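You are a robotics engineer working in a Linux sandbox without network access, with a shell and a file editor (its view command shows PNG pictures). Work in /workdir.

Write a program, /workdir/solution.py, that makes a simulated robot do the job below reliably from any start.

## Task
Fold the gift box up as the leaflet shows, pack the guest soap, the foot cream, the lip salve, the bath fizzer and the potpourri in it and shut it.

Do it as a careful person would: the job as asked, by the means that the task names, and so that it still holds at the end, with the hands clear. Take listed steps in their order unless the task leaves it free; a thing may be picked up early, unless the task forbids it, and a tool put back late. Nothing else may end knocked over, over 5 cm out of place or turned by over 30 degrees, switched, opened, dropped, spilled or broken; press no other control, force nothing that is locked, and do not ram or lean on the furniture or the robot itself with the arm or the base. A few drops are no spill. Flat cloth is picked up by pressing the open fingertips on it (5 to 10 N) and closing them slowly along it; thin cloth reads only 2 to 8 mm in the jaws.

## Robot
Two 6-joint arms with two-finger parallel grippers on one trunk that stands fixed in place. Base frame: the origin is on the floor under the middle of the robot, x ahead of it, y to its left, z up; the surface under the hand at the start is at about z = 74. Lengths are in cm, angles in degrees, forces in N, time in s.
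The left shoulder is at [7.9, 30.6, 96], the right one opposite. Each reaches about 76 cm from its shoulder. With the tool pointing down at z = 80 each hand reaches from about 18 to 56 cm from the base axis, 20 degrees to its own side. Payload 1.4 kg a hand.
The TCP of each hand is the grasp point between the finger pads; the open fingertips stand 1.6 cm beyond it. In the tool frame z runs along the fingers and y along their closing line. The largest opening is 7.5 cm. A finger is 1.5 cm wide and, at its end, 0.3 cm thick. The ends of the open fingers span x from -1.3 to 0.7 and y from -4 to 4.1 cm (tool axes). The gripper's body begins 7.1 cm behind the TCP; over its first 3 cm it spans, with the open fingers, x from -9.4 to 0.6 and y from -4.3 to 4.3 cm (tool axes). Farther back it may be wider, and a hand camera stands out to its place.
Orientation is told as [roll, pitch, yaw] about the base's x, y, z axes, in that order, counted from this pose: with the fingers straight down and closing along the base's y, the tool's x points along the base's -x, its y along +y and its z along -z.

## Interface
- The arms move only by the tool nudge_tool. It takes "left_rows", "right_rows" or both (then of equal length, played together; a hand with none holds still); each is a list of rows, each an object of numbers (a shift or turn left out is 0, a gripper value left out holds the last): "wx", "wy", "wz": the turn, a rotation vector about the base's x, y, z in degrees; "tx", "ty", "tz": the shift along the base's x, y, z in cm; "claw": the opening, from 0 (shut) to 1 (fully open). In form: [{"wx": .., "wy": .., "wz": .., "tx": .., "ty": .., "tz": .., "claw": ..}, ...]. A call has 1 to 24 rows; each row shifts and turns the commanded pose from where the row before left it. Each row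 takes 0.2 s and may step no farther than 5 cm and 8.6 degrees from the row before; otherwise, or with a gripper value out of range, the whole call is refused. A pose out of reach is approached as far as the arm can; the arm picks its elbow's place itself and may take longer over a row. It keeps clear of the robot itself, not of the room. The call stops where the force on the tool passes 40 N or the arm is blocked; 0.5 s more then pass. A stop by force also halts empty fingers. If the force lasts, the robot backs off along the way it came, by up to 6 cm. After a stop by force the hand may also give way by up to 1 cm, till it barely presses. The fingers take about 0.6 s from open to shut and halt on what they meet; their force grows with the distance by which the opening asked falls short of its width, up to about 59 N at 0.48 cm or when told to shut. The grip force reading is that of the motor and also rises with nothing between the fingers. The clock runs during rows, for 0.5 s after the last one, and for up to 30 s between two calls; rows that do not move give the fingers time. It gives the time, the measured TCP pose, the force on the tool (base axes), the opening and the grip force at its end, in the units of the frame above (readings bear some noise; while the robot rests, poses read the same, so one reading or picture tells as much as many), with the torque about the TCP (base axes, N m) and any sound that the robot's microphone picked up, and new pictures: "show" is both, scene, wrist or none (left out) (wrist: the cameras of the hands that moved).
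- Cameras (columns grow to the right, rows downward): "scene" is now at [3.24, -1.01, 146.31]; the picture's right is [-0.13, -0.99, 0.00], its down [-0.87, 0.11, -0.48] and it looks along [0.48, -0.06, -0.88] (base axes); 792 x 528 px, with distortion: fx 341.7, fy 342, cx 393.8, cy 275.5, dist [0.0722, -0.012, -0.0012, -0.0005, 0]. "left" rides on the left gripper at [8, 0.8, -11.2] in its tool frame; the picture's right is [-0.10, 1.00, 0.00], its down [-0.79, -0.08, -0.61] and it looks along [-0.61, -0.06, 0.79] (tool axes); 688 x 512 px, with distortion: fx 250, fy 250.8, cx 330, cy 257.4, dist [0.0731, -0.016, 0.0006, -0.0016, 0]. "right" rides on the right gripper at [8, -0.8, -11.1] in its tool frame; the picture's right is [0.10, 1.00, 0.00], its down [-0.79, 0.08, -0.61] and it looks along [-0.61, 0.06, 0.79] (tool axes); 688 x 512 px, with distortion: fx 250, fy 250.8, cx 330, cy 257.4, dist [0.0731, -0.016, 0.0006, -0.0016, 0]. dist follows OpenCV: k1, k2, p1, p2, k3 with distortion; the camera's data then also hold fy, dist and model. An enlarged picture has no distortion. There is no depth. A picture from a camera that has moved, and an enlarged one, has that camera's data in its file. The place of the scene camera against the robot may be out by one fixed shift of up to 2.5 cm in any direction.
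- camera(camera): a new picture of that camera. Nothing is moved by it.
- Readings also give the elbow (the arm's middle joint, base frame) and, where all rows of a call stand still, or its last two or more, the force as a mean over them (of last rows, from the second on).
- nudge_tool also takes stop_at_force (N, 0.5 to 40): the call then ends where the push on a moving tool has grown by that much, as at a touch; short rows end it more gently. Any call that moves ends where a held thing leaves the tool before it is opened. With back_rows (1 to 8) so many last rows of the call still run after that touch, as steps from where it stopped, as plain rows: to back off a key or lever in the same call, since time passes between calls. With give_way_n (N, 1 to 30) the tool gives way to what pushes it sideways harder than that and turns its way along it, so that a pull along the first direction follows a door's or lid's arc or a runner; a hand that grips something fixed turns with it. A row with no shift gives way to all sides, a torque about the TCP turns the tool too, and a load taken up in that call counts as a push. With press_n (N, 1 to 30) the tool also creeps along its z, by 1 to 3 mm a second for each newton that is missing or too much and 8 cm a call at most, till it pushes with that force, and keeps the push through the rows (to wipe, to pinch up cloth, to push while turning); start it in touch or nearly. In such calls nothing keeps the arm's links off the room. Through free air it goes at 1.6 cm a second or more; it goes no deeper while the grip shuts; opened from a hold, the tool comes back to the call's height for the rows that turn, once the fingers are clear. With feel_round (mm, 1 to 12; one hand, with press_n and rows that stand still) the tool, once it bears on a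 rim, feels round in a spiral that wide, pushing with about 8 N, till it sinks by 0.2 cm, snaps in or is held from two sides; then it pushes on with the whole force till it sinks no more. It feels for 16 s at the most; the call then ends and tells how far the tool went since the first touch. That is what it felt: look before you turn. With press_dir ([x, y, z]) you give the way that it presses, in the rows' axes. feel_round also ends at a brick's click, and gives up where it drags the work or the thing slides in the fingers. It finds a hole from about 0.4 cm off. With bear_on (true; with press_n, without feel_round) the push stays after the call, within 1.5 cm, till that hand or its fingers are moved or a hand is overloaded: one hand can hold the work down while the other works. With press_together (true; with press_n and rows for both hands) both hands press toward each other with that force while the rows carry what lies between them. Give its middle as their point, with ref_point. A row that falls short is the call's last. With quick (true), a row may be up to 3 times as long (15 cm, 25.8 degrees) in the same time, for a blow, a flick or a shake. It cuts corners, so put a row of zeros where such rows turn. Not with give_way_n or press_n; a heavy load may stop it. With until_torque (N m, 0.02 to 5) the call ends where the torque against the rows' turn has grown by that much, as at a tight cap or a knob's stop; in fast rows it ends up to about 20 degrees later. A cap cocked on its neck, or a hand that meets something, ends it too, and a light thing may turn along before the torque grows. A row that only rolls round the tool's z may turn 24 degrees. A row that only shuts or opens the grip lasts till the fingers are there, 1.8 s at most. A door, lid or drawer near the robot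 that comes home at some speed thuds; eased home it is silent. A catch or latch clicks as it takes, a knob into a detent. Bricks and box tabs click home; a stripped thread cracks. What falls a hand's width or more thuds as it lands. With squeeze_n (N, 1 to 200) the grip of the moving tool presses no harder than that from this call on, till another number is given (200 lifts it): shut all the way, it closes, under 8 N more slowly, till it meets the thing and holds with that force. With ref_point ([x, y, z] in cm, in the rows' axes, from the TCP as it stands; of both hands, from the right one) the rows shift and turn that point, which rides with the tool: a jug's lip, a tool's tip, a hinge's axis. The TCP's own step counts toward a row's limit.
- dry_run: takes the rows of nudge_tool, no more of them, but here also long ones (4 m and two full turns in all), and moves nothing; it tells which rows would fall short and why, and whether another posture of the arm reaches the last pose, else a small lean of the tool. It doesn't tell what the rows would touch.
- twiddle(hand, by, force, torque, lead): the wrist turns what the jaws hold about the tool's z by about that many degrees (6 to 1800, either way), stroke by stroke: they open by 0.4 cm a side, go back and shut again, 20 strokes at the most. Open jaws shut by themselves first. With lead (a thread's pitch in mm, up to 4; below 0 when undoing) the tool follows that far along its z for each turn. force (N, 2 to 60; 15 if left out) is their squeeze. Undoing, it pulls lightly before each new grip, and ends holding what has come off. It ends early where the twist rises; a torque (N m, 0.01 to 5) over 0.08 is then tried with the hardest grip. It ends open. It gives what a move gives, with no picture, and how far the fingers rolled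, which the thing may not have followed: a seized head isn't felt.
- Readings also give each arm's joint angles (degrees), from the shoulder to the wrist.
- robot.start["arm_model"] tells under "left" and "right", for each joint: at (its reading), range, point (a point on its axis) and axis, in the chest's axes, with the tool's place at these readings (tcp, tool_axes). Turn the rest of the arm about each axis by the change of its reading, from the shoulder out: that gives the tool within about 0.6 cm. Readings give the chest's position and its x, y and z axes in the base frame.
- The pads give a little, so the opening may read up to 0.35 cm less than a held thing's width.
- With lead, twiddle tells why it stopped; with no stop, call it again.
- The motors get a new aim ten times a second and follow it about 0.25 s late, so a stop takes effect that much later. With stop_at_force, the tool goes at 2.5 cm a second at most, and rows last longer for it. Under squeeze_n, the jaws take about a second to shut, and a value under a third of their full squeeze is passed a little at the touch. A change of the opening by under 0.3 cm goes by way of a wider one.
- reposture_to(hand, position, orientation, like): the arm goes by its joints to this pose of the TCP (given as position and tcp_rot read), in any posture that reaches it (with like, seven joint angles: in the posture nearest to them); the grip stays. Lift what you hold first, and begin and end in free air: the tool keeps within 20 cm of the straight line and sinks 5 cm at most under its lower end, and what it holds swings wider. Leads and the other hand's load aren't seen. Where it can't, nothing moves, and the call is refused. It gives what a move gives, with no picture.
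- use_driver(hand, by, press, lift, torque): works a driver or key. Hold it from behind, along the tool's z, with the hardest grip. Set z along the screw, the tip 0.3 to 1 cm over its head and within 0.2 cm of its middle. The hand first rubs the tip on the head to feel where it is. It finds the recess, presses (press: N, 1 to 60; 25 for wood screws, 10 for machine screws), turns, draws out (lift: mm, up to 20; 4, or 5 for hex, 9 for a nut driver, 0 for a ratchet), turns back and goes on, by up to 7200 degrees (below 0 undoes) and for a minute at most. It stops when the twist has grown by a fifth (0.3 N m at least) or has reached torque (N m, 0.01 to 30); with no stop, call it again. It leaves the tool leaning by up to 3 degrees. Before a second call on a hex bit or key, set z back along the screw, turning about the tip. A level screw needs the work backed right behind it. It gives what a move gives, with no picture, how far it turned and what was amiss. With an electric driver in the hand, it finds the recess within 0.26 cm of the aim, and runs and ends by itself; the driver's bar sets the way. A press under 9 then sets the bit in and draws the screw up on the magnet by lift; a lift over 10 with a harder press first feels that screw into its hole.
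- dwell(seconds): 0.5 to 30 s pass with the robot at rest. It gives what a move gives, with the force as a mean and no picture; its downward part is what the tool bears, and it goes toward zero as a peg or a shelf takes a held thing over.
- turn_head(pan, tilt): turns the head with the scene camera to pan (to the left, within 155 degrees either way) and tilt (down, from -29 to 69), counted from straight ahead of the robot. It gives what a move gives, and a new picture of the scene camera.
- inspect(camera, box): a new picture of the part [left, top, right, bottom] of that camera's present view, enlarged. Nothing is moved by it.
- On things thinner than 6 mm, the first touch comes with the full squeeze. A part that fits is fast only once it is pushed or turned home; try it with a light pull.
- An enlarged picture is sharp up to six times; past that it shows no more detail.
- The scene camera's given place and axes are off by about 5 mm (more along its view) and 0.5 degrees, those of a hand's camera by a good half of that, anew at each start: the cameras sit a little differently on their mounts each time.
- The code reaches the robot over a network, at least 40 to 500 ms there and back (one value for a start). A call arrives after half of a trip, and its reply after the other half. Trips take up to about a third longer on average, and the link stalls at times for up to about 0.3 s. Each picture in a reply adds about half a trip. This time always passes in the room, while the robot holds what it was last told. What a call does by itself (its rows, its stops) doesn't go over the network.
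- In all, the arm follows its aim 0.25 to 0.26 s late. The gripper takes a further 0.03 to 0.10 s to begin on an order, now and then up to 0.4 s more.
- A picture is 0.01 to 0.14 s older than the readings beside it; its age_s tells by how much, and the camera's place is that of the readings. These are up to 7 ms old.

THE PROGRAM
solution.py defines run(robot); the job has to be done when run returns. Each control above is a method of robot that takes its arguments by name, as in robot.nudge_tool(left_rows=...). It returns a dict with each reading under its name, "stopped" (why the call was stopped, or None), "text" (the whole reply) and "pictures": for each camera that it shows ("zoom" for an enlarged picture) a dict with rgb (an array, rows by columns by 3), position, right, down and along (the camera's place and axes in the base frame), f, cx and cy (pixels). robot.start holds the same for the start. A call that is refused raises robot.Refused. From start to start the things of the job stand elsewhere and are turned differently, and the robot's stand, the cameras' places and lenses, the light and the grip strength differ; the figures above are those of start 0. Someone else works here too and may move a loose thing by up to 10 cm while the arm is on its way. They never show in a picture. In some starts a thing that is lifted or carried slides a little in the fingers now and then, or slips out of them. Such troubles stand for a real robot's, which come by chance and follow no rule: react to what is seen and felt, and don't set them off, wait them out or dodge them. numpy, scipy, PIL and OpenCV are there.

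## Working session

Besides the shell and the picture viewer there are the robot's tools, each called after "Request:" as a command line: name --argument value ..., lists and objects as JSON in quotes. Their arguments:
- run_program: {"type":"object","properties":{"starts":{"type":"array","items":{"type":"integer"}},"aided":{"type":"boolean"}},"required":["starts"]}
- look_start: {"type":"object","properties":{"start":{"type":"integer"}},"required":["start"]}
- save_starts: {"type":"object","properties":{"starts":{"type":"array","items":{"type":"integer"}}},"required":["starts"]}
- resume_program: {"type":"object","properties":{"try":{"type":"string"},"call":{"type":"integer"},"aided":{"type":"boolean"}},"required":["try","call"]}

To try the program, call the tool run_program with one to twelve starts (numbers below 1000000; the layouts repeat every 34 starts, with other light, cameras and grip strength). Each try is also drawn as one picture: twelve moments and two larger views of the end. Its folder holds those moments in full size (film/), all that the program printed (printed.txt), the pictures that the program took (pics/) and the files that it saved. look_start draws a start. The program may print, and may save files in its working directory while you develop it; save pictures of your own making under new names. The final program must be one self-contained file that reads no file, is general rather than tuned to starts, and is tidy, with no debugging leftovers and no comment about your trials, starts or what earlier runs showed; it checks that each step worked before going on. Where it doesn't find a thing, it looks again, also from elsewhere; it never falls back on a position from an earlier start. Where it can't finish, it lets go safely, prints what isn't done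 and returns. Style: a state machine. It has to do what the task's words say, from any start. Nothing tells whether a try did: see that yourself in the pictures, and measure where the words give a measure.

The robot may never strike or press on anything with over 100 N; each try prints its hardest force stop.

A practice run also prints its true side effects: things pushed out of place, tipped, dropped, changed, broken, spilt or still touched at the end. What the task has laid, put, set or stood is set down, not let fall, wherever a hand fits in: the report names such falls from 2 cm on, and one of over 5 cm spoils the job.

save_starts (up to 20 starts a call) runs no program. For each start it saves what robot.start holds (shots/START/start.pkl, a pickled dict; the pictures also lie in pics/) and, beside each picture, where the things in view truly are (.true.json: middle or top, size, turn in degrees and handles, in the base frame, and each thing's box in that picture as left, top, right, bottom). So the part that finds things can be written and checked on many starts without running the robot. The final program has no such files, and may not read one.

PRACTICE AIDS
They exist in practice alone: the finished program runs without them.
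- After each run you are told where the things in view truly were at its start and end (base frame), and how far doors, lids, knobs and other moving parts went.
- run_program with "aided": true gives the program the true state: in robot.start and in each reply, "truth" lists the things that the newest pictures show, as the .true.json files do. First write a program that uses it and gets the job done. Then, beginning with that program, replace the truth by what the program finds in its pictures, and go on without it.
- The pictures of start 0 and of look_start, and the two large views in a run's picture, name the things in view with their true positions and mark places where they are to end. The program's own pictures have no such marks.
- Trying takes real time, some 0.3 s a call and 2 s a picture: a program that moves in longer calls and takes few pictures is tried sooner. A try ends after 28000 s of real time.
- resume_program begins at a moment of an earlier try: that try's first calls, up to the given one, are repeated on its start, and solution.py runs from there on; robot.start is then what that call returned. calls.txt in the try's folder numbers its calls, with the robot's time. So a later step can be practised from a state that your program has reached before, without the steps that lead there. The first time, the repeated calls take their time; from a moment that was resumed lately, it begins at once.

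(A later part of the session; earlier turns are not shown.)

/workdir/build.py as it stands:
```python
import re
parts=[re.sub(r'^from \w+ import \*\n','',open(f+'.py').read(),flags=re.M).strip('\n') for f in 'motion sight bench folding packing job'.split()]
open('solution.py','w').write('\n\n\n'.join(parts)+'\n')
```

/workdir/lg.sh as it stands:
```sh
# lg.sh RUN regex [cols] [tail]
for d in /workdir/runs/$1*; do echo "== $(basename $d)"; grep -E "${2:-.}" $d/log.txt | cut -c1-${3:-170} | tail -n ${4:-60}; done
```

Request:
run_program --starts '[29,54,55,56,57,58,59,60,61,62,63,71]' --aided true

```text
start 29: the program ran to its end; ended at 762 s after 341 calls; force stops 0; side effects: potpourri was let fall 4 cm into its place; picture: runs/080_start29/film.png
truly, at the start (base frame, cm): gift box middle [48.5, -7.6, 74.1], turned -19.0 degrees; guest soap middle [50.6, -34.5, 75.0], turned 142.0 degrees; gift box inside top [48.5, -7.5, 74.3], turned -19.0 degrees; foot cream middle [77.9, -30.5, 75.0], turned -34.0 degrees; lip salve middle [63.6, -34.9, 74.8], turned 53.0 degrees; bath fizzer middle [59.1, 44.2, 75.0], turned -164.0 degrees; potpourri middle [66.8, 35.0, 75.0], turned 9.0 degrees; gift box inner wall middle [42.9, -24.2, 74.1], turned to 0.0 degrees (shut 90.0, open 0.0); gift box wall top middle [43.8, -21.5, 74.1], turned to -0.0 degrees (shut 90.0, open 0.0); gift box left lid wing middle [46.3, 17.7, 74.1], turned to 0.0 degrees (shut 90.0, open 0.0); gift box left front ear middle [34.1, -15.2, 74.1], turned to -0.0 degrees (shut 90.0, open 0.0); gift box front wall middle [44.7, -18.8, 74.1], turned to -0.0 degrees (shut 90.0, open 0.0); gift box lid flap middle [59.3, 24.2, 74.1], turned to 0.0 degrees (shut 90.0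, open 0.0)
truly, at the end (base frame, cm): gift box middle [37.5, 2.3, 74.1], turned -2.0 degrees; guest soap middle [50.6, -34.5, 75.0], turned 142.0 degrees; gift box inside top [37.5, 2.5, 74.3], turned -2.0 degrees; foot cream middle [77.9, -30.5, 75.0], turned -34.0 degrees; lip salve middle [63.6, -34.9, 74.8], turned 53.0 degrees; bath fizzer middle [56.2, 48.0, 75.0], turned -148.0 degrees; potpourri middle [69.0, 34.2, 75.0], turned 1.0 degrees; gift box lid flap middle [38.5, 36.0, 74.2], turned to 0.5 degrees (shut 90.0, open 0.0); gift box left lid wing middle [28.0, 25.9, 74.2], turned to 0.1 degrees (shut 90.0, open 0.0); gift box lid middle [38.2, 25.2, 74.2], turned to -0.1 degrees (shut 90.0, open 0.0); gift box right lid wing middle [48.4, 25.2, 74.2], turned to 1.0 degrees (shut 90.0, open 0.0); gift box left back ear middle [31.9, 11.3, 76.7], turned to 90.8 degrees (shut 90.0, open 0.0); gift box back wall middle [37.8, 14.0, 74.2], turned to 0.1 degrees (shut 90.0, open 0.0)
truly, parts that move: gift box inner wall turns from 90 (shut) to 0 (open) degrees: 0 at the start, 0 to 108.4 on the way, 91.9 at the end; gift box wall top turns from 90 (shut) to 0 (open) degrees: -0 at the start, -0 to 96.9 on the way, 87.3 at the end; gift box left lid wing turns from 90 (shut) to 0 (open) degrees: 0 at the start, 0 to 0.2 on the way, 0.1 at the end; gift box left front ear turns from 90 (shut) to 0 (open) degrees: -0 at the start, -29.3 to 155.2 on the way, 89.6 at the end; gift box front wall turns from 90 (shut) to 0 (open) degrees: -0 at the start, -0.2 to 90.5 on the way, 89.4 at the end; gift box lid flap turns from 90 (shut) to 0 (open) degrees: 0 at the start, 0 to 0.7 on the way, 0.5 at the end; gift box left back ear turns from 90 (shut) to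 0 (open) degrees: 0 at the start, -29.3 to 155.3 on the way, 90.8 at the end; gift box left side turns from 90 (shut) to 0 (open) degrees: 0 at the start, 0 to 147.2 on the way, 89.1 at the end
hand_over: stopped in row 9 (left hand): the held thing left the tool; the commanded pose is now the measured one

start 54: the program ran to its end; ended at 677 s after 327 calls; force stops 0; side effects: none; picture: runs/080_start54/film.png
truly, at the start (base frame, cm): gift box middle [45.3, -7.8, 74.1], turned 0.0 degrees; guest soap middle [40.9, -36.6, 75.0], turned 43.0 degrees; gift box inside top [45.3, -7.7, 74.3], turned 0.0 degrees; foot cream middle [71.0, -24.0, 75.0], turned 156.0 degrees; lip salve middle [55.5, -41.0, 74.8], turned 141.0 degrees; bath fizzer middle [36.4, 32.9, 75.0], turned -22.0 degrees; potpourri middle [69.0, 35.5, 75.0], turned -99.0 degrees; gift box left front ear middle [34.0, -19.5, 74.1], turned to -0.0 degrees (shut 90.0, open 0.0); gift box left back ear middle [34.2, 3.9, 74.1], turned to 0.0 degrees (shut 90.0, open 0.0); gift box wall top middle [45.2, -22.4, 74.1], turned to -0.0 degrees (shut 90.0, open 0.0); gift box front wall middle [45.2, -19.6, 74.1], turned to -0.0 degrees (shut 90.0, open 0.0); gift box inner wall middle [45.2, -25.3, 74.1], turned to 0.0 degrees (shut 90.0, open 0.0); gift box left side middle [34.1, -7.7, 74.1], turned to 0.0 degrees (shut 90.0, open 0.0); gift box left lid wing middle [35.3, 15.5, 74.1], turned to 0.0 degrees (shut 90.0, open 0.0); gift box back wall middle [45.4, 3.9, 74.1], turned to -0.0 degrees (shut 90.0, open 0.0); gift box lid middle [45.5, 15.1, 74.1], turned to 0.0 degrees (shut 90.0, open 0.0)
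truly, at the end (base frame, cm): gift box middle [36.3, 2.1, 74.1], turned -1.0 degrees; guest soap middle [40.9, -36.6, 75.0], turned 43.0 degrees; gift box inside top [36.3, 2.2, 74.3], turned -1.0 degrees; foot cream middle [71.0, -24.0, 75.0], turned 156.0 degrees; lip salve middle [55.5, -41.0, 74.8], turned 141.0 degrees; bath fizzer middle [35.2, 48.3, 75.0], turned 8.0 degrees; potpourri middle [69.0, 35.5, 75.0], turned -99.0 degrees; gift box lid flap middle [37.0, 35.7, 74.2], turned to 0.2 degrees (shut 90.0, open 0.0); gift box left lid wing middle [26.6, 25.5, 74.2], turned to 0.1 degrees (shut 90.0, open 0.0); gift box lid middle [36.8, 25.0, 74.2], turned to -0.0 degrees (shut 90.0, open 0.0); gift box right lid wing middle [47.0, 25.1, 74.2], turned to 1.0 degrees (shut 90.0, open 0.0); gift box left back ear middle [30.7, 11.0, 76.7], turned to 89.8 degrees (shut 90.0, open 0.0); gift box back wall middle [36.6, 13.8, 74.2], turned to 0.0 degrees (shut 90.0, open 0.0)
truly, parts that move: gift box left front ear turns from 90 (shut) to 0 (open) degrees: -0 at the start, -33.5 to 154.2 on the way, 89.6 at the end; gift box left back ear turns from 90 (shut) to 0 (open) degrees: 0 at the start, -33.4 to 154 on the way, 89.8 at the end; gift box wall top turns from 90 (shut) to 0 (open) degrees: -0 at the start, -0 to 97.7 on the way, 88 at the end; gift box front wall turns from 90 (shut) to 0 (open) degrees: -0 at the start, -0.1 to 90.6 on the way, 89.4 at the end; gift box inner wall turns from 90 (shut) to 0 (open) degrees: 0 at the start, 0 to 108.7 on the way, 91.2 at the end; gift box left side turns from 90 (shut) to 0 (open) degrees: 0 at the start, 0 to 148.2 on the way, 89.1 at the end; gift box left lid wing turns from 90 (shut) to 0 (open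) degrees: 0 at the start, 0 to 0.2 on the way, 0.1 at the end; gift box back wall turns from 90 (shut) to 0 (open) degrees: -0 at the start, -2.4 to 8.8 on the way, 0 at the end

start 55: the program ran to its end; ended at 1101 s after 505 calls; force stops 0; side effects: none; picture: runs/080_start55/film.png
truly, at the start (base frame, cm): gift box middle [39.6, -15.1, 74.1], turned -5.0 degrees; guest soap middle [26.4, -46.4, 75.0], turned -176.0 degrees; gift box inside top [39.6, -14.9, 74.3], turned -5.0 degrees; foot cream middle [40.8, -44.4, 75.0], turned 65.0 degrees; lip salve middle [49.2, -57.4, 74.8], turned -25.0 degrees; bath fizzer middle [23.9, 14.6, 75.0], turned 112.0 degrees; potpourri middle [34.9, 26.8, 75.0], turned -147.0 degrees; gift box inner wall middle [38.1, -32.5, 74.1], turned to 0.0 degrees (shut 90.0, open 0.0); gift box wall top middle [38.3, -29.7, 74.1], turned to -0.0 degrees (shut 90.0, open 0.0); gift box left front ear middle [27.4, -25.8, 74.1], turned to -0.0 degrees (shut 90.0, open 0.0); gift box front wall middle [38.6, -26.8, 74.1], turned to -0.0 degrees (shut 90.0, open 0.0); gift box lid flap middle [42.6, 18.4, 74.1], turned to 0.0 degrees (shut 90.0, open 0.0); gift box right front ear middle [49.7, -27.8, 74.1], turned to -0.0 degrees (shut 90.0, open 0.0); gift box left side middle [28.5, -14.1, 74.1], turned to 0.0 degrees (shut 90.0, open 0.0); gift box left lid wing middle [31.5, 9.0, 74.1], turned to 0.0 degrees (shut 90.0, open 0.0); gift box lid middle [41.7, 7.7, 74.1], turned to 0.0 degrees (shut 90.0, open 0.0)
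truly, at the end (base frame, cm): gift box middle [37.8, -0.5, 74.1], turned -3.0 degrees; guest soap middle [41.3, -4.5, 75.3], turned -92.0 degrees; foot cream middle [34.7, -5.9, 75.3], turned -3.0 degrees; bath fizzer middle [33.5, 4.1, 75.3], turned 95.0 degrees; potpourri middle [41.8, 2.8, 75.3], turned 176.0 degrees; gift box left front ear middle [31.6, -9.1, 76.7], turned to 89.6 degrees (shut 90.0, open 0.0); gift box wall top middle [37.3, -9.3, 79.3], turned to 86.9 degrees (shut 90.0, open 0.0)
truly, parts that move: gift box inner wall turns from 90 (shut) to 0 (open) degrees: 0 at the start, 0 to 107.7 on the way, 92.3 at the end; gift box wall top turns from 90 (shut) to 0 (open) degrees: -0 at the start, -0 to 97.5 on the way, 86.9 at the end; gift box left front ear turns from 90 (shut) to 0 (open) degrees: -0 at the start, -32.8 to 153.8 on the way, 89.6 at the end; gift box front wall turns from 90 (shut) to 0 (open) degrees: -0 at the start, -0.1 to 90.5 on the way, 89.4 at the end; gift box lid flap turns from 90 (shut) to 0 (open) degrees: 0 at the start, -22.6 to 99.8 on the way, 85.1 at the end; gift box right front ear turns from 90 (shut) to 0 (open) degrees: -0 at the start, -18.8 to 153.3 on the way, 89.6 at the end; gift box left side turns from 90 (shut) to 0 (open) degrees: 0 at the start, 0 to 148 on the way, 89.7 at the end; gift box left lid wing turns from 90 (shut) to 0 (open) degrees: 0 at the start, 0 to 150.5 on the way, 88.1 at the end

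start 56: the program ran to its end; ended at 1232 s after 602 calls; force stops 0; side effects: none; picture: runs/080_start56/film.png
truly, at the start (base frame, cm): gift box middle [38.9, -10.4, 74.1], turned 18.0 degrees; guest soap middle [63.4, -33.8, 75.0], turned 46.0 degrees; gift box inside top [38.9, -10.3, 74.3], turned 18.0 degrees; foot cream middle [52.6, -37.8, 75.0], turned -88.0 degrees; lip salve middle [57.3, -6.3, 74.8], turned -76.0 degrees; bath fizzer middle [57.8, 35.4, 75.0], turned -8.0 degrees; potpourri middle [42.7, 45.7, 75.0], turned 49.0 degrees; gift box left front ear middle [31.8, -25.0, 74.1], turned to -0.0 degrees (shut 90.0, open 0.0); gift box front wall middle [42.5, -21.6, 74.1], turned to -0.0 degrees (shut 90.0, open 0.0); gift box left side middle [28.2, -13.9, 74.1], turned to 0.0 degrees (shut 90.0, open 0.0); gift box wall top middle [43.4, -24.3, 74.1], turned to -0.0 degrees (shut 90.0, open 0.0); gift box inner wall middle [44.2, -27.1, 74.1], turned to -0.0 degrees (shut 90.0, open 0.0); gift box right front ear middle [53.2, -18.2, 74.1], turned to -0.0 degrees (shut 90.0, open 0.0); gift box right side middle [49.6, -7.0, 74.1], turned to 0.0 degrees (shut 90.0, open 0.0); gift box left back ear middle [24.7, -2.7, 74.1], turned to 0.0 degrees (shut 90.0, open 0.0); gift box back wall middle [35.3, 0.7, 74.1], turned to -0.0 degrees (shut 90.0, open 0.0)
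truly, at the end (base frame, cm): gift box middle [37.5, -1.7, 74.1], turned 2.0 degrees; guest soap middle [42.0, -6.7, 75.3], turned 91.0 degrees; foot cream middle [34.8, -7.2, 75.3], turned 3.0 degrees; lip salve middle [36.9, -1.8, 75.1], turned -59.0 degrees; bath fizzer middle [33.5, 2.4, 75.3], turned -95.0 degrees; potpourri middle [41.4, 2.5, 75.3], turned -178.0 degrees; gift box left front ear middle [32.0, -10.7, 76.8], turned to 89.6 degrees (shut 90.0, open 0.0); gift box wall top middle [37.8, -10.5, 79.3], turned to 85.5 degrees (shut 90.0, open 0.0); gift box front wall middle [37.8, -10.8, 76.7], turned to 89.4 degrees (shut 90.0, open 0.0); gift box lid flap middle [37.8, -9.7, 78.5], turned to 90.1 degrees (shut 90.0, open 0.0)
truly, parts that move: gift box left front ear turns from 90 (shut) to 0 (open) degrees: -0 at the start, -27.9 to 154.1 on the way, 89.6 at the end; gift box front wall turns from 90 (shut) to 0 (open) degrees: -0 at the start, -0.2 to 90.6 on the way, 89.4 at the end; gift box left side turns from 90 (shut) to 0 (open) degrees: 0 at the start, 0 to 146.5 on the way, 89 at the end; gift box wall top turns from 90 (shut) to 0 (open) degrees: -0 at the start, -0 to 96.9 on the way, 85.5 at the end; gift box inner wall turns from 90 (shut) to 0 (open) degrees: -0 at the start, -0 to 107.7 on the way, 93.7 at the end; gift box right front ear turns from 90 (shut) to 0 (open) degrees: -0 at the start, -14.9 to 155.6 on the way, 89.6 at the end; gift box right side turns from 90 (shut) to 0 (open) degrees: 0 at the start, 0 to 141.8 on the way, 88.9 at the end; gift box left back ear turns from 90 (shut) to 0 (open) degrees: 0 at the start, -27.9 to 153.6 on the way, 89.4 at the end

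start 57: the program ran to its end; ended at 1239 s after 552 calls; force stops 0; side effects: none; picture: runs/080_start57/film.png
truly, at the start (base frame, cm): gift box middle [44.8, 3.8, 74.1], turned -160.0 degrees; guest soap middle [29.4, -38.0, 75.0], turned -74.0 degrees; gift box inside top [44.8, 3.6, 74.3], turned -160.0 degrees; foot cream middle [43.8, -33.6, 75.0], turned -85.0 degrees; lip salve middle [33.5, -26.6, 74.8], turned -12.0 degrees; bath fizzer middle [31.7, 40.6, 75.0], turned 150.0 degrees; potpourri middle [49.4, 34.1, 75.0], turned 73.0 degrees; gift box right front ear middle [30.2, 11.1, 74.1], turned to -0.0 degrees (shut 90.0, open 0.0); gift box wall top middle [39.8, 17.6, 74.1], turned to -0.0 degrees (shut 90.0, open 0.0); gift box inner wall middle [38.9, 20.2, 74.1], turned to 0.0 degrees (shut 90.0, open 0.0); gift box front wall middle [40.8, 14.8, 74.1], turned to -0.0 degrees (shut 90.0, open 0.0); gift box right side middle [34.2, 0.0, 74.1], turned to 0.0 degrees (shut 90.0, open 0.0); gift box right back ear middle [38.1, -11.0, 74.1], turned to 0.0 degrees (shut 90.0, open 0.0); gift box right lid wing middle [43.0, -21.6, 74.1], turned to 0.0 degrees (shut 90.0, open 0.0); gift box left front ear middle [51.3, 18.6, 74.1], turned to -0.0 degrees (shut 90.0, open 0.0); gift box back wall middle [48.7, -7.3, 74.1], turned to -0.0 degrees (shut 90.0, open 0.0)
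truly, at the end (base frame, cm): gift box middle [37.7, 0.0, 74.1], turned 179.0 degrees; guest soap middle [42.3, 4.5, 75.3], turned 92.0 degrees; gift box inside top [37.7, -0.2, 74.3], turned 179.0 degrees; foot cream middle [35.1, 5.3, 75.3], turned 0.0 degrees; lip salve middle [36.6, 0.2, 75.1], turned 79.0 degrees; bath fizzer middle [32.7, -4.2, 75.3], turned 119.0 degrees; potpourri middle [41.7, -3.1, 75.3], turned 0.0 degrees; gift box right front ear middle [32.1, 8.9, 76.7], turned to 89.6 degrees (shut 90.0, open 0.0); gift box wall top middle [37.8, 8.8, 79.3], turned to 87.3 degrees (shut 90.0, open 0.0)
truly, parts that move: gift box right front ear turns from 90 (shut) to 0 (open) degrees: -0 at the start, -50.2 to 154.1 on the way, 89.6 at the end; gift box wall top turns from 90 (shut) to 0 (open) degrees: -0 at the start, -0 to 97.8 on the way, 87.3 at the end; gift box inner wall turns from 90 (shut) to 0 (open) degrees: 0 at the start, 0 to 109.8 on the way, 92.4 at the end; gift box front wall turns from 90 (shut) to 0 (open) degrees: -0 at the start, -0.2 to 90.6 on the way, 89.5 at the end; gift box right side turns from 90 (shut) to 0 (open) degrees: 0 at the start, 0 to 152.7 on the way, 90.2 at the end; gift box right back ear turns from 90 (shut) to 0 (open) degrees: 0 at the start, -50.1 to 153.6 on the way, 89.5 at the end; gift box right lid wing turns from 90 (shut) to 0 (open) degrees: 0 at the start, 0 to 148.8 on the way, 88 at the end; gift box left front ear turns from 90 (shut) to 0 (open) degrees: -0 at the start, -19.9 to 156 on the way, 89.6 at the end

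start 58: the program ran to its end; ended at 1134 s after 524 calls; force stops 0; side effects: none; picture: runs/080_start58/film.png
truly, at the start (base frame, cm): gift box middle [45.0, -5.5, 74.1], turned -17.0 degrees; guest soap middle [39.6, -41.5, 75.0], turned -154.0 degrees; gift box inside top [45.0, -5.3, 74.3], turned -17.0 degrees; foot cream middle [68.4, -22.1, 75.0], turned -7.0 degrees; lip salve middle [57.1, -31.0, 74.8], turned -76.0 degrees; bath fizzer middle [31.1, 12.3, 75.0], turned -165.0 degrees; potpourri middle [50.5, 37.2, 75.0], turned 19.0 degrees; gift box inner wall middle [39.9, -22.2, 74.1], turned to 0.0 degrees (shut 90.0, open 0.0); gift box wall top middle [40.7, -19.5, 74.1], turned to -0.0 degrees (shut 90.0, open 0.0); gift box left front ear middle [30.8, -13.5, 74.1], turned to -0.0 degrees (shut 90.0, open 0.0); gift box left side middle [34.3, -2.2, 74.1], turned to 0.0 degrees (shut 90.0, open 0.0); gift box left back ear middle [37.7, 9.0, 74.1], turned to 0.0 degrees (shut 90.0, open 0.0); gift box front wall middle [41.6, -16.7, 74.1], turned to -0.0 degrees (shut 90.0, open 0.0); gift box right front ear middle [52.3, -20.0, 74.1], turned to -0.0 degrees (shut 90.0, open 0.0); gift box left lid wing middle [42.0, 19.7, 74.1], turned to 0.0 degrees (shut 90.0, open 0.0); gift box back wall middle [48.4, 5.7, 74.1], turned to -0.0 degrees (shut 90.0, open 0.0)
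truly, at the end (base frame, cm): gift box middle [37.4, -0.6, 74.1], turned -1.0 degrees; guest soap middle [41.9, -4.9, 75.3], turned -91.0 degrees; foot cream middle [34.4, -5.8, 75.3], turned -2.0 degrees; bath fizzer middle [33.3, 3.3, 75.3], turned 150.0 degrees; potpourri middle [40.9, 3.8, 75.3], turned 179.0 degrees; gift box left front ear middle [31.5, -9.3, 76.7], turned to 89.6 degrees (shut 90.0, open 0.0); gift box wall top middle [37.2, -9.4, 79.3], turned to 86.0 degrees (shut 90.0, open 0.0)
truly, parts that move: gift box inner wall turns from 90 (shut) to 0 (open) degrees: 0 at the start, 0 to 108.4 on the way, 93.2 at the end; gift box wall top turns from 90 (shut) to 0 (open) degrees: -0 at the start, -0 to 95.9 on the way, 86 at the end; gift box left front ear turns from 90 (shut) to 0 (open) degrees: -0 at the start, -28.6 to 154.2 on the way, 89.6 at the end; gift box left side turns from 90 (shut) to 0 (open) degrees: 0 at the start, 0 to 147 on the way, 89.7 at the end; gift box left back ear turns from 90 (shut) to 0 (open) degrees: 0 at the start, -28.6 to 153.3 on the way, 89.5 at the end; gift box front wall turns from 90 (shut) to 0 (open) degrees: -0 at the start, -0.2 to 90.6 on the way, 89.5 at the end; gift box right front ear turns from 90 (shut) to 0 (open) degrees: -0 at the start, -19.8 to 154.4 on the way, 89.6 at the end; gift box left lid wing turns from 90 (shut) to 0 (open) degrees: 0 at the start, 0 to 149.7 on the way, 88.3 at the end

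start 59: the program ran to its end; ended at 721 s after 296 calls; force stops 0; side effects: none; picture: runs/080_start59/film.png
truly, at the start (base frame, cm): gift box middle [39.6, -11.8, 74.1], turned 24.0 degrees; guest soap middle [28.5, -43.2, 75.0], turned -111.0 degrees; gift box inside top [39.6, -11.7, 74.3], turned 24.0 degrees; foot cream middle [49.6, -41.0, 75.0], turned -112.0 degrees; lip salve middle [38.9, -37.5, 74.8], turned -7.0 degrees; bath fizzer middle [32.1, 40.0, 75.0], turned -129.0 degrees; potpourri middle [49.1, 25.3, 75.0], turned 92.0 degrees; gift box left front ear middle [34.2, -27.1, 74.1], turned to -0.0 degrees (shut 90.0, open 0.0); gift box lid flap middle [26.0, 18.9, 74.1], turned to 0.0 degrees (shut 90.0, open 0.0); gift box left side middle [29.4, -16.4, 74.1], turned to 0.0 degrees (shut 90.0, open 0.0); gift box front wall middle [44.4, -22.6, 74.1], turned to -0.0 degrees (shut 90.0, open 0.0); gift box wall top middle [45.6, -25.2, 74.1], turned to -0.0 degrees (shut 90.0, open 0.0); gift box inner wall middle [46.7, -27.8, 74.1], turned to -0.0 degrees (shut 90.0, open 0.0); gift box right lid wing middle [39.6, 13.6, 74.1], turned to 0.0 degrees (shut 90.0, open 0.0); gift box lid middle [30.4, 9.1, 74.1], turned to -0.0 degrees (shut 90.0, open 0.0); gift box left back ear middle [24.7, -5.7, 74.1], turned to 0.0 degrees (shut 90.0, open 0.0)
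truly, at the end (base frame, cm): gift box middle [35.0, 2.0, 74.2], turned -1.0 degrees; guest soap middle [28.5, -43.2, 75.0], turned -111.0 degrees; gift box inside top [35.1, 2.2, 74.3], turned -1.0 degrees; foot cream middle [49.6, -41.0, 75.0], turned -112.0 degrees; lip salve middle [38.9, -37.5, 74.8], turned -7.0 degrees; bath fizzer middle [31.5, 47.7, 75.0], turned -114.0 degrees; potpourri middle [49.2, 47.6, 75.0], turned 119.0 degrees; gift box lid flap middle [35.9, 35.7, 74.2], turned to 0.2 degrees (shut 90.0, open 0.0); gift box left lid wing middle [25.4, 25.5, 74.2], turned to 0.4 degrees (shut 90.0, open 0.0); gift box lid middle [35.6, 24.9, 74.1], turned to 0.0 degrees (shut 90.0, open 0.0); gift box right lid wing middle [45.8, 25.0, 74.2], turned to 1.0 degrees (shut 90.0, open 0.0); gift box left back ear middle [29.4, 11.1, 76.8], turned to 88.1 degrees (shut 90.0, open 0.0); gift box inner wall middle [34.6, -15.4, 74.2], turned to -0.0 degrees (shut 90.0, open 0.0); gift box back wall middle [35.3, 13.7, 74.1], turned to -0.0 degrees (shut 90.0, open 0.0); gift box left front ear middle [24.6, -9.1, 76.7], turned to -29.9 degrees (shut 90.0, open 0.0); gift box wall top middle [34.7, -12.6, 74.2], turned to 0.4 degrees (shut 90.0, open 0.0)
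truly, parts that move: gift box left front ear turns from 90 (shut) to 0 (open) degrees: -0 at the start, -70.2 to 0.1 on the way, -29.9 at the end; gift box lid flap turns from 90 (shut) to 0 (open) degrees: 0 at the start, 0 to 0.2 on the way, 0.2 at the end; gift box left side turns from 90 (shut) to 0 (open) degrees: 0 at the start, 0 to 158.4 on the way, 88.6 at the end; gift box front wall turns from 90 (shut) to 0 (open) degrees: -0 at the start, -0.4 to 1.4 on the way, 0.1 at the end; gift box wall top turns from 90 (shut) to 0 (open) degrees: -0 at the start, -0 to 0.5 on the way, 0.4 at the end; gift box inner wall turns from 90 (shut) to 0 (open) degrees: -0 at the start, -0 to -0 on the way, -0 at the end; gift box right lid wing turns from 90 (shut) to 0 (open) degrees: 0 at the start, 0 to 3.1 on the way, 1 at the end; gift box lid turns from 90 (shut) to 0 (open) degrees: -0 at the start, -1.2 to 0.1 on the way, 0 at the end
ears: the card is not in the jaws
ears: the card is not in the jaws
ears: the card is not in the jaws
ears: the card is not in the jaws
ears: the card is not in the jaws
ears: the card is not in the jaws

start 60: the program ran to its end; ended at 1053 s after 499 calls; force stops 0; side effects: none; picture: runs/080_start60/film.png
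truly, at the start (base frame, cm): gift box middle [52.8, -19.5, 74.1], turned 2.0 degrees; guest soap middle [54.6, -53.3, 75.0], turned -42.0 degrees; gift box inside top [52.8, -19.3, 74.3], turned 2.0 degrees; foot cream middle [57.5, -44.1, 75.0], turned 161.0 degrees; lip salve middle [46.2, -47.3, 74.8], turned 94.0 degrees; bath fizzer middle [36.1, 10.1, 75.0], turned 171.0 degrees; potpourri middle [39.5, 20.5, 75.0], turned 151.0 degrees; gift box left lid wing middle [41.7, 3.4, 74.1], turned to 0.0 degrees (shut 90.0, open 0.0); gift box left back ear middle [41.1, -8.2, 74.1], turned to 0.0 degrees (shut 90.0, open 0.0); gift box lid middle [51.9, 3.4, 74.1], turned to 0.0 degrees (shut 90.0, open 0.0); gift box lid flap middle [51.5, 14.2, 74.1], turned to 0.0 degrees (shut 90.0, open 0.0); gift box left side middle [41.5, -19.9, 74.1], turned to 0.0 degrees (shut 90.0, open 0.0); gift box back wall middle [52.3, -7.8, 74.1], turned to -0.0 degrees (shut 90.0, open 0.0); gift box right lid wing middle [62.1, 4.2, 74.1], turned to 0.0 degrees (shut 90.0, open 0.0); gift box left front ear middle [42.0, -31.6, 74.1], turned to -0.0 degrees (shut 90.0, open 0.0); gift box right back ear middle [63.5, -7.4, 74.1], turned to 0.0 degrees (shut 90.0, open 0.0)
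truly, at the end (base frame, cm): gift box middle [42.3, -0.7, 74.1], turned -1.0 degrees; bath fizzer middle [37.9, 3.5, 75.3], turned 142.0 degrees
truly, parts that move: gift box left lid wing turns from 90 (shut) to 0 (open) degrees: 0 at the start, 0 to 150 on the way, 88 at the end; gift box left back ear turns from 90 (shut) to 0 (open) degrees: 0 at the start, -38.4 to 154.7 on the way, 89.5 at the end; gift box lid turns from 90 (shut) to 0 (open) degrees: 0 at the start, -2.7 to 94.6 on the way, 94.5 at the end; gift box lid flap turns from 90 (shut) to 0 (open) degrees: 0 at the start, -20.5 to 104.5 on the way, 85 at the end; gift box left side turns from 90 (shut) to 0 (open) degrees: 0 at the start, -0.3 to 149.4 on the way, 89.7 at the end; gift box back wall turns from 90 (shut) to 0 (open) degrees: -0 at the start, -2.4 to 90.5 on the way, 87.6 at the end; gift box right lid wing turns from 90 (shut) to 0 (open) degrees: 0 at the start, 0 to 148.8 on the way, 87.9 at the end; gift box left front ear turns from 90 (shut) to 0 (open) degrees: -0 at the start, -38.5 to 154 on the way, 89.6 at the end

start 61: the program ran to its end; ended at 1203 s after 508 calls; force stops 0; side effects: none; picture: runs/080_start61/film.png
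truly, at the start (base frame, cm): gift box middle [43.8, -9.6, 74.1], turned -4.0 degrees; guest soap middle [30.0, -34.0, 75.0], turned 29.0 degrees; gift box inside top [43.8, -9.4, 74.3], turned -4.0 degrees; foot cream middle [57.8, -37.7, 75.0], turned -3.0 degrees; lip salve middle [46.3, -50.6, 74.8], turned -116.0 degrees; bath fizzer middle [51.2, 32.6, 75.0], turned 127.0 degrees; potpourri middle [29.4, 22.6, 75.0], turned -123.0 degrees; gift box left back ear middle [33.4, 2.8, 74.1], turned to 0.0 degrees (shut 90.0, open 0.0); gift box left side middle [32.6, -8.8, 74.1], turned to 0.0 degrees (shut 90.0, open 0.0); gift box left lid wing middle [35.1, 14.3, 74.1], turned to 0.0 degrees (shut 90.0, open 0.0); gift box back wall middle [44.6, 2.1, 74.1], turned to -0.0 degrees (shut 90.0, open 0.0); gift box lid middle [45.3, 13.3, 74.1], turned to 0.0 degrees (shut 90.0, open 0.0); gift box left front ear middle [31.9, -20.6, 74.1], turned to -0.0 degrees (shut 90.0, open 0.0); gift box front wall middle [43.1, -21.3, 74.1], turned to -0.0 degrees (shut 90.0, open 0.0); gift box right back ear middle [55.7, 1.3, 74.1], turned to 0.0 degrees (shut 90.0, open 0.0); gift box lid flap middle [46.0, 24.0, 74.1], turned to 0.0 degrees (shut 90.0, open 0.0)
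truly, at the end (base frame, cm): gift box middle [37.0, -0.8, 74.1], turned -2.0 degrees; guest soap middle [41.4, -5.1, 75.3], turned 89.0 degrees; foot cream middle [33.7, -6.2, 75.3], turned -2.0 degrees; lip salve middle [36.0, -1.0, 75.1], turned -41.0 degrees; bath fizzer middle [32.8, 3.3, 75.3], turned 52.0 degrees; potpourri middle [41.3, 3.4, 75.3], turned 178.0 degrees; gift box left front ear middle [31.0, -9.5, 76.7], turned to 89.6 degrees (shut 90.0, open 0.0); gift box wall top middle [36.7, -9.6, 79.3], turned to 88.2 degrees (shut 90.0, open 0.0); gift box front wall middle [36.7, -10.0, 76.7], turned to 89.4 degrees (shut 90.0, open 0.0)
truly, parts that move: gift box left back ear turns from 90 (shut) to 0 (open) degrees: 0 at the start, -28.4 to 154.1 on the way, 89.5 at the end; gift box left side turns from 90 (shut) to 0 (open) degrees: 0 at the start, 0 to 147 on the way, 89.7 at the end; gift box left lid wing turns from 90 (shut) to 0 (open) degrees: 0 at the start, 0 to 147.2 on the way, 88 at the end; gift box back wall turns from 90 (shut) to 0 (open) degrees: -0 at the start, -1.9 to 90.5 on the way, 87.6 at the end; gift box lid turns from 90 (shut) to 0 (open) degrees: 0 at the start, -2.5 to 94.6 on the way, 94.5 at the end; gift box left front ear turns from 90 (shut) to 0 (open) degrees: -0 at the start, -28.5 to 155.2 on the way, 89.6 at the end; gift box front wall turns from 90 (shut) to 0 (open) degrees: -0 at the start, -0.1 to 90.6 on the way, 89.4 at the end; gift box right back ear turns from 90 (shut) to 0 (open) degrees: 0 at the start, -25.6 to 154.5 on the way, 89.5 at the end

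start 62: the program ran to its end; ended at 1103 s after 494 calls; force stops 0; side effects: none; picture: runs/080_start62/film.png
truly, at the start (base frame, cm): gift box middle [43.0, -0.3, 74.1], turned 21.0 degrees; guest soap middle [52.4, -32.2, 75.0], turned -36.0 degrees; gift box inside top [42.9, -0.1, 74.3], turned 21.0 degrees; foot cream middle [52.1, -23.4, 75.0], turned 158.0 degrees; lip salve middle [61.2, -25.1, 74.8], turned -160.0 degrees; bath fizzer middle [47.0, 47.7, 75.0], turned 174.0 degrees; potpourri middle [37.3, 52.4, 75.0], turned -151.0 degrees; gift box left lid wing middle [25.3, 17.9, 74.1], turned to 0.0 degrees (shut 90.0, open 0.0); gift box lid middle [34.9, 21.2, 74.1], turned to -0.0 degrees (shut 90.0, open 0.0); gift box left back ear middle [28.4, 6.7, 74.1], turned to 0.0 degrees (shut 90.0, open 0.0); gift box back wall middle [38.9, 10.7, 74.1], turned to -0.0 degrees (shut 90.0, open 0.0); gift box lid flap middle [31.1, 31.2, 74.1], turned to 0.0 degrees (shut 90.0, open 0.0); gift box right lid wing middle [44.4, 25.1, 74.1], turned to 0.0 degrees (shut 90.0, open 0.0); gift box right back ear middle [49.4, 14.6, 74.1], turned to 0.0 degrees (shut 90.0, open 0.0); gift box left side middle [32.5, -4.2, 74.1], turned to 0.0 degrees (shut 90.0, open 0.0); gift box right side middle [53.5, 3.7, 74.1], turned to -0.0 degrees (shut 90.0, open 0.0)
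truly, at the end (base frame, cm): gift box middle [37.7, -0.8, 74.1], turned 0.0 degrees; guest soap middle [42.2, -4.9, 75.3], turned 89.0 degrees; foot cream middle [35.1, -5.8, 75.3], turned -179.0 degrees; bath fizzer middle [33.2, 3.7, 75.3], turned 160.0 degrees; potpourri middle [41.6, 3.7, 75.3], turned 2.0 degrees; gift box left front ear middle [32.0, -9.7, 76.7], turned to 89.6 degrees (shut 90.0, open 0.0); gift box wall top middle [37.7, -9.7, 79.3], turned to 87.6 degrees (shut 90.0, open 0.0)
truly, parts that move: gift box left lid wing turns from 90 (shut) to 0 (open) degrees: 0 at the start, 0 to 149.4 on the way, 88 at the end; gift box lid turns from 90 (shut) to 0 (open) degrees: -0 at the start, -2.2 to 94.6 on the way, 94.5 at the end; gift box left back ear turns from 90 (shut) to 0 (open) degrees: 0 at the start, -28.9 to 154 on the way, 89.5 at the end; gift box back wall turns from 90 (shut) to 0 (open) degrees: -0 at the start, -2.2 to 90.5 on the way, 87.6 at the end; gift box lid flap turns from 90 (shut) to 0 (open) degrees: 0 at the start, -20.8 to 106.1 on the way, 84.5 at the end; gift box right lid wing turns from 90 (shut) to 0 (open) degrees: 0 at the start, 0 to 149.8 on the way, 88.4 at the end; gift box right back ear turns from 90 (shut) to 0 (open) degrees: 0 at the start, -19.6 to 156.3 on the way, 89.5 at the end; gift box left side turns from 90 (shut) to 0 (open) degrees: 0 at the start, 0 to 147.1 on the way, 89.7 at the end

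start 63: the program ran to its end; ended at 1183 s after 538 calls; force stops 0; side effects: none; picture: runs/080_start63/film.png
truly, at the start (base frame, cm): gift box middle [48.5, -7.6, 74.1], turned -19.0 degrees; guest soap middle [50.6, -34.5, 75.0], turned 142.0 degrees; gift box inside top [48.5, -7.5, 74.3], turned -19.0 degrees; foot cream middle [77.9, -30.5, 75.0], turned -34.0 degrees; lip salve middle [63.6, -34.9, 74.8], turned 53.0 degrees; bath fizzer middle [59.1, 44.2, 75.0], turned -164.0 degrees; potpourri middle [66.8, 35.0, 75.0], turned 9.0 degrees; gift box left front ear middle [34.1, -15.2, 74.1], turned to -0.0 degrees (shut 90.0, open 0.0); gift box front wall middle [44.7, -18.8, 74.1], turned to -0.0 degrees (shut 90.0, open 0.0); gift box wall top middle [43.8, -21.5, 74.1], turned to -0.0 degrees (shut 90.0, open 0.0); gift box inner wall middle [42.9, -24.2, 74.1], turned to 0.0 degrees (shut 90.0, open 0.0); gift box left side middle [37.8, -4.0, 74.1], turned to 0.0 degrees (shut 90.0, open 0.0); gift box right front ear middle [55.3, -22.4, 74.1], turned to -0.0 degrees (shut 90.0, open 0.0); gift box right side middle [59.1, -11.2, 74.1], turned to 0.0 degrees (shut 90.0, open 0.0); gift box left back ear middle [41.6, 7.0, 74.1], turned to 0.0 degrees (shut 90.0, open 0.0); gift box back wall middle [52.2, 3.5, 74.1], turned to -0.0 degrees (shut 90.0, open 0.0)
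truly, at the end (base frame, cm): gift box middle [41.8, -1.2, 74.1], turned -1.0 degrees; bath fizzer middle [37.5, 2.9, 75.3], turned 137.0 degrees; gift box left front ear middle [36.0, -9.9, 76.7], turned to 89.6 degrees (shut 90.0, open 0.0)
truly, parts that move: gift box left front ear turns from 90 (shut) to 0 (open) degrees: -0 at the start, -29.3 to 155 on the way, 89.6 at the end; gift box front wall turns from 90 (shut) to 0 (open) degrees: -0 at the start, -0.2 to 90.5 on the way, 89.4 at the end; gift box wall top turns from 90 (shut) to 0 (open) degrees: -0 at the start, -0 to 97.4 on the way, 86.7 at the end; gift box inner wall turns from 90 (shut) to 0 (open) degrees: 0 at the start, 0 to 106.8 on the way, 92.5 at the end; gift box left side turns from 90 (shut) to 0 (open) degrees: 0 at the start, 0 to 147.2 on the way, 89.7 at the end; gift box right front ear turns from 90 (shut) to 0 (open) degrees: -0 at the start, -27.2 to 151.8 on the way, 89.6 at the end; gift box right side turns from 90 (shut) to 0 (open) degrees: 0 at the start, 0 to 146.1 on the way, 89 at the end; gift box left back ear turns from 90 (shut) to 0 (open) degrees: 0 at the start, -29.3 to 155.4 on the way, 89.5 at the end
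wings: the card is not in the jaws

start 71: the program ran to its end; ended at 1116 s after 549 calls; force stops 0; side effects: none; picture: runs/080_start71/film.png
truly, at the start (base frame, cm): gift box middle [43.6, -15.7, 74.1], turned -17.0 degrees; guest soap middle [35.7, -46.4, 75.0], turned -35.0 degrees; gift box inside top [43.6, -15.5, 74.3], turned -17.0 degrees; foot cream middle [49.3, -47.5, 75.0], turned 84.0 degrees; lip salve middle [73.8, -29.7, 74.8], turned -96.0 degrees; bath fizzer middle [40.7, 25.8, 75.0], turned 86.0 degrees; potpourri middle [53.4, 29.1, 75.0], turned 90.0 degrees; gift box inner wall middle [38.3, -32.3, 74.1], turned to 0.0 degrees (shut 90.0, open 0.0); gift box wall top middle [39.2, -29.6, 74.1], turned to -0.0 degrees (shut 90.0, open 0.0); gift box left lid wing middle [40.8, 9.6, 74.1], turned to 0.0 degrees (shut 90.0, open 0.0); gift box lid flap middle [53.7, 16.4, 74.1], turned to 0.0 degrees (shut 90.0, open 0.0); gift box front wall middle [40.0, -26.9, 74.1], turned to -0.0 degrees (shut 90.0, open 0.0); gift box left front ear middle [29.3, -23.5, 74.1], turned to -0.0 degrees (shut 90.0, open 0.0); gift box right front ear middle [50.7, -30.3, 74.1], turned to -0.0 degrees (shut 90.0, open 0.0); gift box lid middle [50.4, 6.2, 74.1], turned to 0.0 degrees (shut 90.0, open 0.0)
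truly, at the end (base frame, cm): gift box middle [37.5, -0.7, 74.1], turned 0.0 degrees; bath fizzer middle [33.2, 3.5, 75.3], turned 28.0 degrees; gift box left front ear middle [31.8, -9.5, 76.7], turned to 89.6 degrees (shut 90.0, open 0.0); gift box left back ear middle [31.6, 8.1, 76.7], turned to 89.5 degrees (shut 90.0, open 0.0); gift box wall top middle [37.6, -9.5, 79.3], turned to 85.8 degrees (shut 90.0, open 0.0)
truly, parts that move: gift box inner wall turns from 90 (shut) to 0 (open) degrees: 0 at the start, 0 to 110.8 on the way, 93.4 at the end; gift box wall top turns from 90 (shut) to 0 (open) degrees: -0 at the start, -0 to 97.2 on the way, 85.8 at the end; gift box left lid wing turns from 90 (shut) to 0 (open) degrees: 0 at the start, 0 to 147.5 on the way, 88 at the end; gift box lid flap turns from 90 (shut) to 0 (open) degrees: 0 at the start, -22.1 to 109 on the way, 85.2 at the end; gift box front wall turns from 90 (shut) to 0 (open) degrees: -0 at the start, -0.2 to 90.6 on the way, 89.5 at the end; gift box left front ear turns from 90 (shut) to 0 (open) degrees: -0 at the start, -35.3 to 154.6 on the way, 89.6 at the end; gift box right front ear turns from 90 (shut) to 0 (open) degrees: -0 at the start, -18.4 to 159 on the way, 89.6 at the end; gift box lid turns from 90 (shut) to 0 (open) degrees: 0 at the start, -2.5 to 94.6 on the way, 94.5 at the end
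```

```bash
cd /workdir; python3 build.py; sh lg.sh 080 'END|PRINT|Traceback' 170 8
```

```text
== 080_start29
PRINT hand_over: stopped in row 9 (left hand): the held thing left the tool; the commanded pose is now the measured one
=== END hand_over call 341 t 761 Ns=89 Fs=89 Nfe=90 Ffe=90 Nbe=91 Fbe=91 fw=89 top=87 in=92 bw=0 lid=-0 Nw=0 Fw=1 flap=0
== 080_start54
=== END hand_over call 327 t 677 Ns=89 Fs=89 Nfe=90 Ffe=90 Nbe=90 Fbe=91 fw=89 top=88 in=91 bw=0 lid=-0 Nw=0 Fw=1 flap=0
== 080_start55
=== END done call 505 t 1100 Ns=90 Fs=89 Nfe=90 Ffe=90 Nbe=90 Fbe=90 fw=89 top=87 in=92 bw=87 lid=94 Nw=88 Fw=88 flap=85
== 080_start56
=== END done call 602 t 1232 Ns=89 Fs=89 Nfe=90 Ffe=90 Nbe=89 Fbe=89 fw=89 top=86 in=94 bw=87 lid=88 Nw=88 Fw=89 flap=90
== 080_start57
=== END done call 552 t 1238 Ns=90 Fs=90 Nfe=90 Ffe=90 Nbe=90 Fbe=90 fw=90 top=87 in=92 bw=87 lid=94 Nw=88 Fw=88 flap=85
== 080_start58
=== END done call 524 t 1134 Ns=90 Fs=89 Nfe=90 Ffe=90 Nbe=90 Fbe=90 fw=90 top=86 in=93 bw=87 lid=94 Nw=88 Fw=88 flap=85
== 080_start59
PRINT ears: the card is not in the jaws
PRINT ears: the card is not in the jaws
PRINT ears: the card is not in the jaws
PRINT ears: the card is not in the jaws
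PRINT ears: the card is not in the jaws
PRINT ears: the card is not in the jaws
=== END ears call 296 t 721 Ns=89 Fs=83 Nfe=-30 Ffe=92 Nbe=88 Fbe=91 fw=0 top=0 in=-0 bw=-0 lid=0 Nw=0 Fw=1 flap=0
== 080_start60
=== END done call 499 t 1052 Ns=90 Fs=89 Nfe=90 Ffe=90 Nbe=90 Fbe=90 fw=90 top=86 in=93 bw=87 lid=94 Nw=88 Fw=88 flap=85
== 080_start61
=== END done call 508 t 1202 Ns=90 Fs=89 Nfe=90 Ffe=90 Nbe=90 Fbe=90 fw=89 top=88 in=91 bw=87 lid=94 Nw=88 Fw=88 flap=85
== 080_start62
=== END done call 494 t 1102 Ns=90 Fs=89 Nfe=90 Ffe=90 Nbe=90 Fbe=90 fw=90 top=88 in=92 bw=87 lid=94 Nw=88 Fw=88 flap=84
== 080_start63
PRINT wings: the card is not in the jaws
=== END done call 538 t 1183 Ns=90 Fs=89 Nfe=90 Ffe=90 Nbe=90 Fbe=90 fw=89 top=87 in=92 bw=87 lid=94 Nw=88 Fw=88 flap=85
== 080_start71
=== END done call 549 t 1115 Ns=90 Fs=89 Nfe=90 Ffe=90 Nbe=90 Fbe=90 fw=90 top=86 in=93 bw=87 lid=94 Nw=88 Fw=88 flap=85
```

```bash
cd /workdir
for s in 29 54; do echo == $s; sed -n '/=== hand_over/,$p' runs/080_start$s/log.txt | cut -c1-140 | grep -v 'back_off\|release\|rise:\|scene' | head -34; done; for s in 55 56 57 58 60 61 62 63 71; do echo $s $(grep -c '=== clear' runs/080_start$s/log.txt) $(grep -c '=== hand_over' runs/080_start$s/log.txt) $(grep -c '=== pack' runs/080_start$s/log.txt) $(grep -c 'hand False' runs/080_start$s/log.txt); done
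```

```text
== 29
=== hand_over call 232 t 574
PLAN potpourri left across 0 lean 35 head 9 -> [41.5 -18.1] box[4.5 -19.5] 345 cpu 0.1
[237] FIND ourri hand [68.1 34.6] err [1.3 -0.4] 2
[238] straddle:138 l[29.6 34.1 3.9] e[0.1 0.1 0.5] F[-2 0 2] w7.50
[239] FIND ourri hand [68.5 34.8] err [1.7 -0.2] 2
[240] straddle:138 l[29.9 34.2 1.1] e[-0.2 0.1 0.2] F[-2 0 1] w7.50
[241] transfer:114 l[68.3 34.9 1.] e[-0.2 0.1 0.2] F[-5 0 2] w4.47
[242] transfer:119 l[68. 34.9 1.8] e[-0.5 0.1 -1.] F[1 0 -3] w4.47 ourri[66.4 35. 75.7]9t1
[243] fly:202 l[60.1 34.1 8.7] e[15.1 1.4 0.] F[-3 0 0] w2.67 ourri[69. 34.2 75.]1 !!['stopped in row 9 (left hand): the held thing left the
PRINT hand_over: stopped in row 9 (left hand): the held thing left the tool; the commanded pose is now the measured one
=== hand_over call 251 t 610
PLAN potpourri left across 0 lean 40 head 2 -> [44.5 -18.2] box[7.5 -19.5] 345 cpu 0.1
[256] FIND ourri hand [70.5 33.4] err [1.5 -0.8] 0
[257] straddle:138 l[32.1 32.9 3.2] e[0.1 0. -0.3] F[1 0 2] w7.50
[258] FIND ourri hand [71.7 33.4] err [2.7 -0.8] 0
=== hand_over call 261 t 627
PLAN potpourri left across 0 lean 40 head 2 -> [44.5 -18.2] box[7.5 -19.5] 345 cpu 0.1
[266] FIND ourri hand [70.5 33.4] err [1.5 -0.8] 0
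[267] straddle:138 l[32. 32.8 3.3] e[-0. -0. -0.2] F[2 0 3] w7.50
[268] FIND ourri hand [71.5 33.4] err [2.5 -0.8] 0
=== hand_over call 271 t 644
PLAN potpourri left across 0 lean 40 head 2 -> [44.5 -18.2] box[7.5 -19.5] 345 cpu 0.1
[276] FIND ourri hand [70.5 33.4] err [1.5 -0.8] 0
[277] straddle:138 l[32. 32.7 3.] e[-0. -0.1 -0.4] F[-2 0 2] w7.50
[278] FIND ourri hand [71.6 33.4] err [2.6 -0.8] 0
=== hand_over call 281 t 660
PLAN potpourri left across 0 lean 40 head 2 -> [44.5 -18.2] box[7.5 -19.5] 345 cpu 0.1
[286] FIND ourri hand [70.4 33.4] err [1.4 -0.8] 0
[287] straddle:138 l[32. 32.7 3.2] e[0. -0.1 -0.2] F[-8 -1 3] w7.50
[288] FIND ourri hand [71.7 33.4] err [2.7 -0.8] 0
=== hand_over call 291 t 677
PLAN potpourri left across 0 lean 40 head 2 -> [44.5 -18.2] box[7.5 -19.5] 345 cpu 0.1
[296] FIND ourri hand [70.6 33.3] err [1.6 -0.9] 0
[297] straddle:138 l[32. 32.8 3.2] e[-0.1 0. -0.2] F[-2 1 2] w7.50
== 54
=== hand_over call 227 t 524
PLAN potpourri left across 270 lean 35 head 351 -> [42.4 -18.2] box[6. -19.5] 345 cpu 0.1
[232] FIND ourri hand [70.9 34.5] err [1.9 -1.] 0
[233] straddle:138 l[34. 33.7 3.7] e[0.4 0.1 0.3] F[-8 -1 0] w7.51
[234] FIND ourri hand [71.6 34.3] err [2.6 -1.2] 0
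=== hand_over call 237 t 542
PLAN potpourri left across 270 lean 35 head 351 -> [42.4 -18.2] box[6. -19.5] 345 cpu 0.1
[242] FIND ourri hand [70.9 34.4] err [1.9 -1.1] 0
[243] straddle:138 l[34.3 33.8 3.6] e[0.7 0.2 0.2] F[10 2 -1] w7.51
[244] FIND ourri hand [71.7 34.3] err [2.7 -1.2] 0
=== hand_over call 247 t 557
PLAN potpourri left across 270 lean 35 head 351 -> [42.4 -18.2] box[6. -19.5] 345 cpu 0.1
[252] FIND ourri hand [71. 34.4] err [2. -1.1] 0
[253] straddle:138 l[34.4 33.7 4.] e[0.7 0.1 0.7] F[-7 0 2] w7.51
[254] FIND ourri hand [71.7 34.3] err [2.7 -1.2] 0
=== hand_over call 257 t 572
PLAN potpourri left across 270 lean 35 head 351 -> [42.4 -18.2] box[6. -19.5] 345 cpu 0.1
[262] FIND ourri hand [71. 34.4] err [2. -1.1] 0
[263] straddle:138 l[34.2 33.6 3.8] e[0.6 -0. 0.5] F[0 0 0] w7.51
[264] FIND ourri hand [71.7 34.4] err [2.7 -1.1] 0
=== hand_over call 267 t 587
PLAN potpourri left across 270 lean 35 head 351 -> [42.4 -18.2] box[6. -19.5] 345 cpu 0.1
[272] FIND ourri hand [70.9 34.5] err [1.9 -1.] 0
[273] straddle:138 l[34.2 33.7 4.1] e[0.6 0.1 0.7] F[-13 -1 2] w7.51
[274] FIND ourri hand [71.7 34.3] err [2.7 -1.2] 0
=== hand_over call 277 t 602
PLAN potpourri left across 270 lean 35 head 351 -> [42.4 -18.2] box[6. -19.5] 345 cpu 0.1
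[282] FIND ourri hand [71. 34.4] err [2. -1.1] 0
[283] straddle:138 l[34.8 33.7 4.2] e[1.1 0.1 0.8] r[0 -3 0] F[-17 -2 2] w7.51
[284] FIND ourri hand [71.9 34.4] err [2.9 -1.1] 0
=== hand_over call 287 t 617
PLAN potpourri left across 270 lean 35 head 351 -> [42.4 -18.2] box[6. -19.5] 345 cpu 0.1
[292] FIND ourri hand [70.8 34.5] err [1.8 -1.] 0
[293] straddle:138 l[34.2 33.7 3.6] e[0.7 -0. 0.2] F[-5 1 0] w7.51
55 4 3 6 2
56 4 4 11 3
57 4 4 7 1
58 3 3 7 1
60 3 3 6 1
61 3 4 6 3
62 2 3 6 2
63 2 3 8 1
71 4 3 8 3
```

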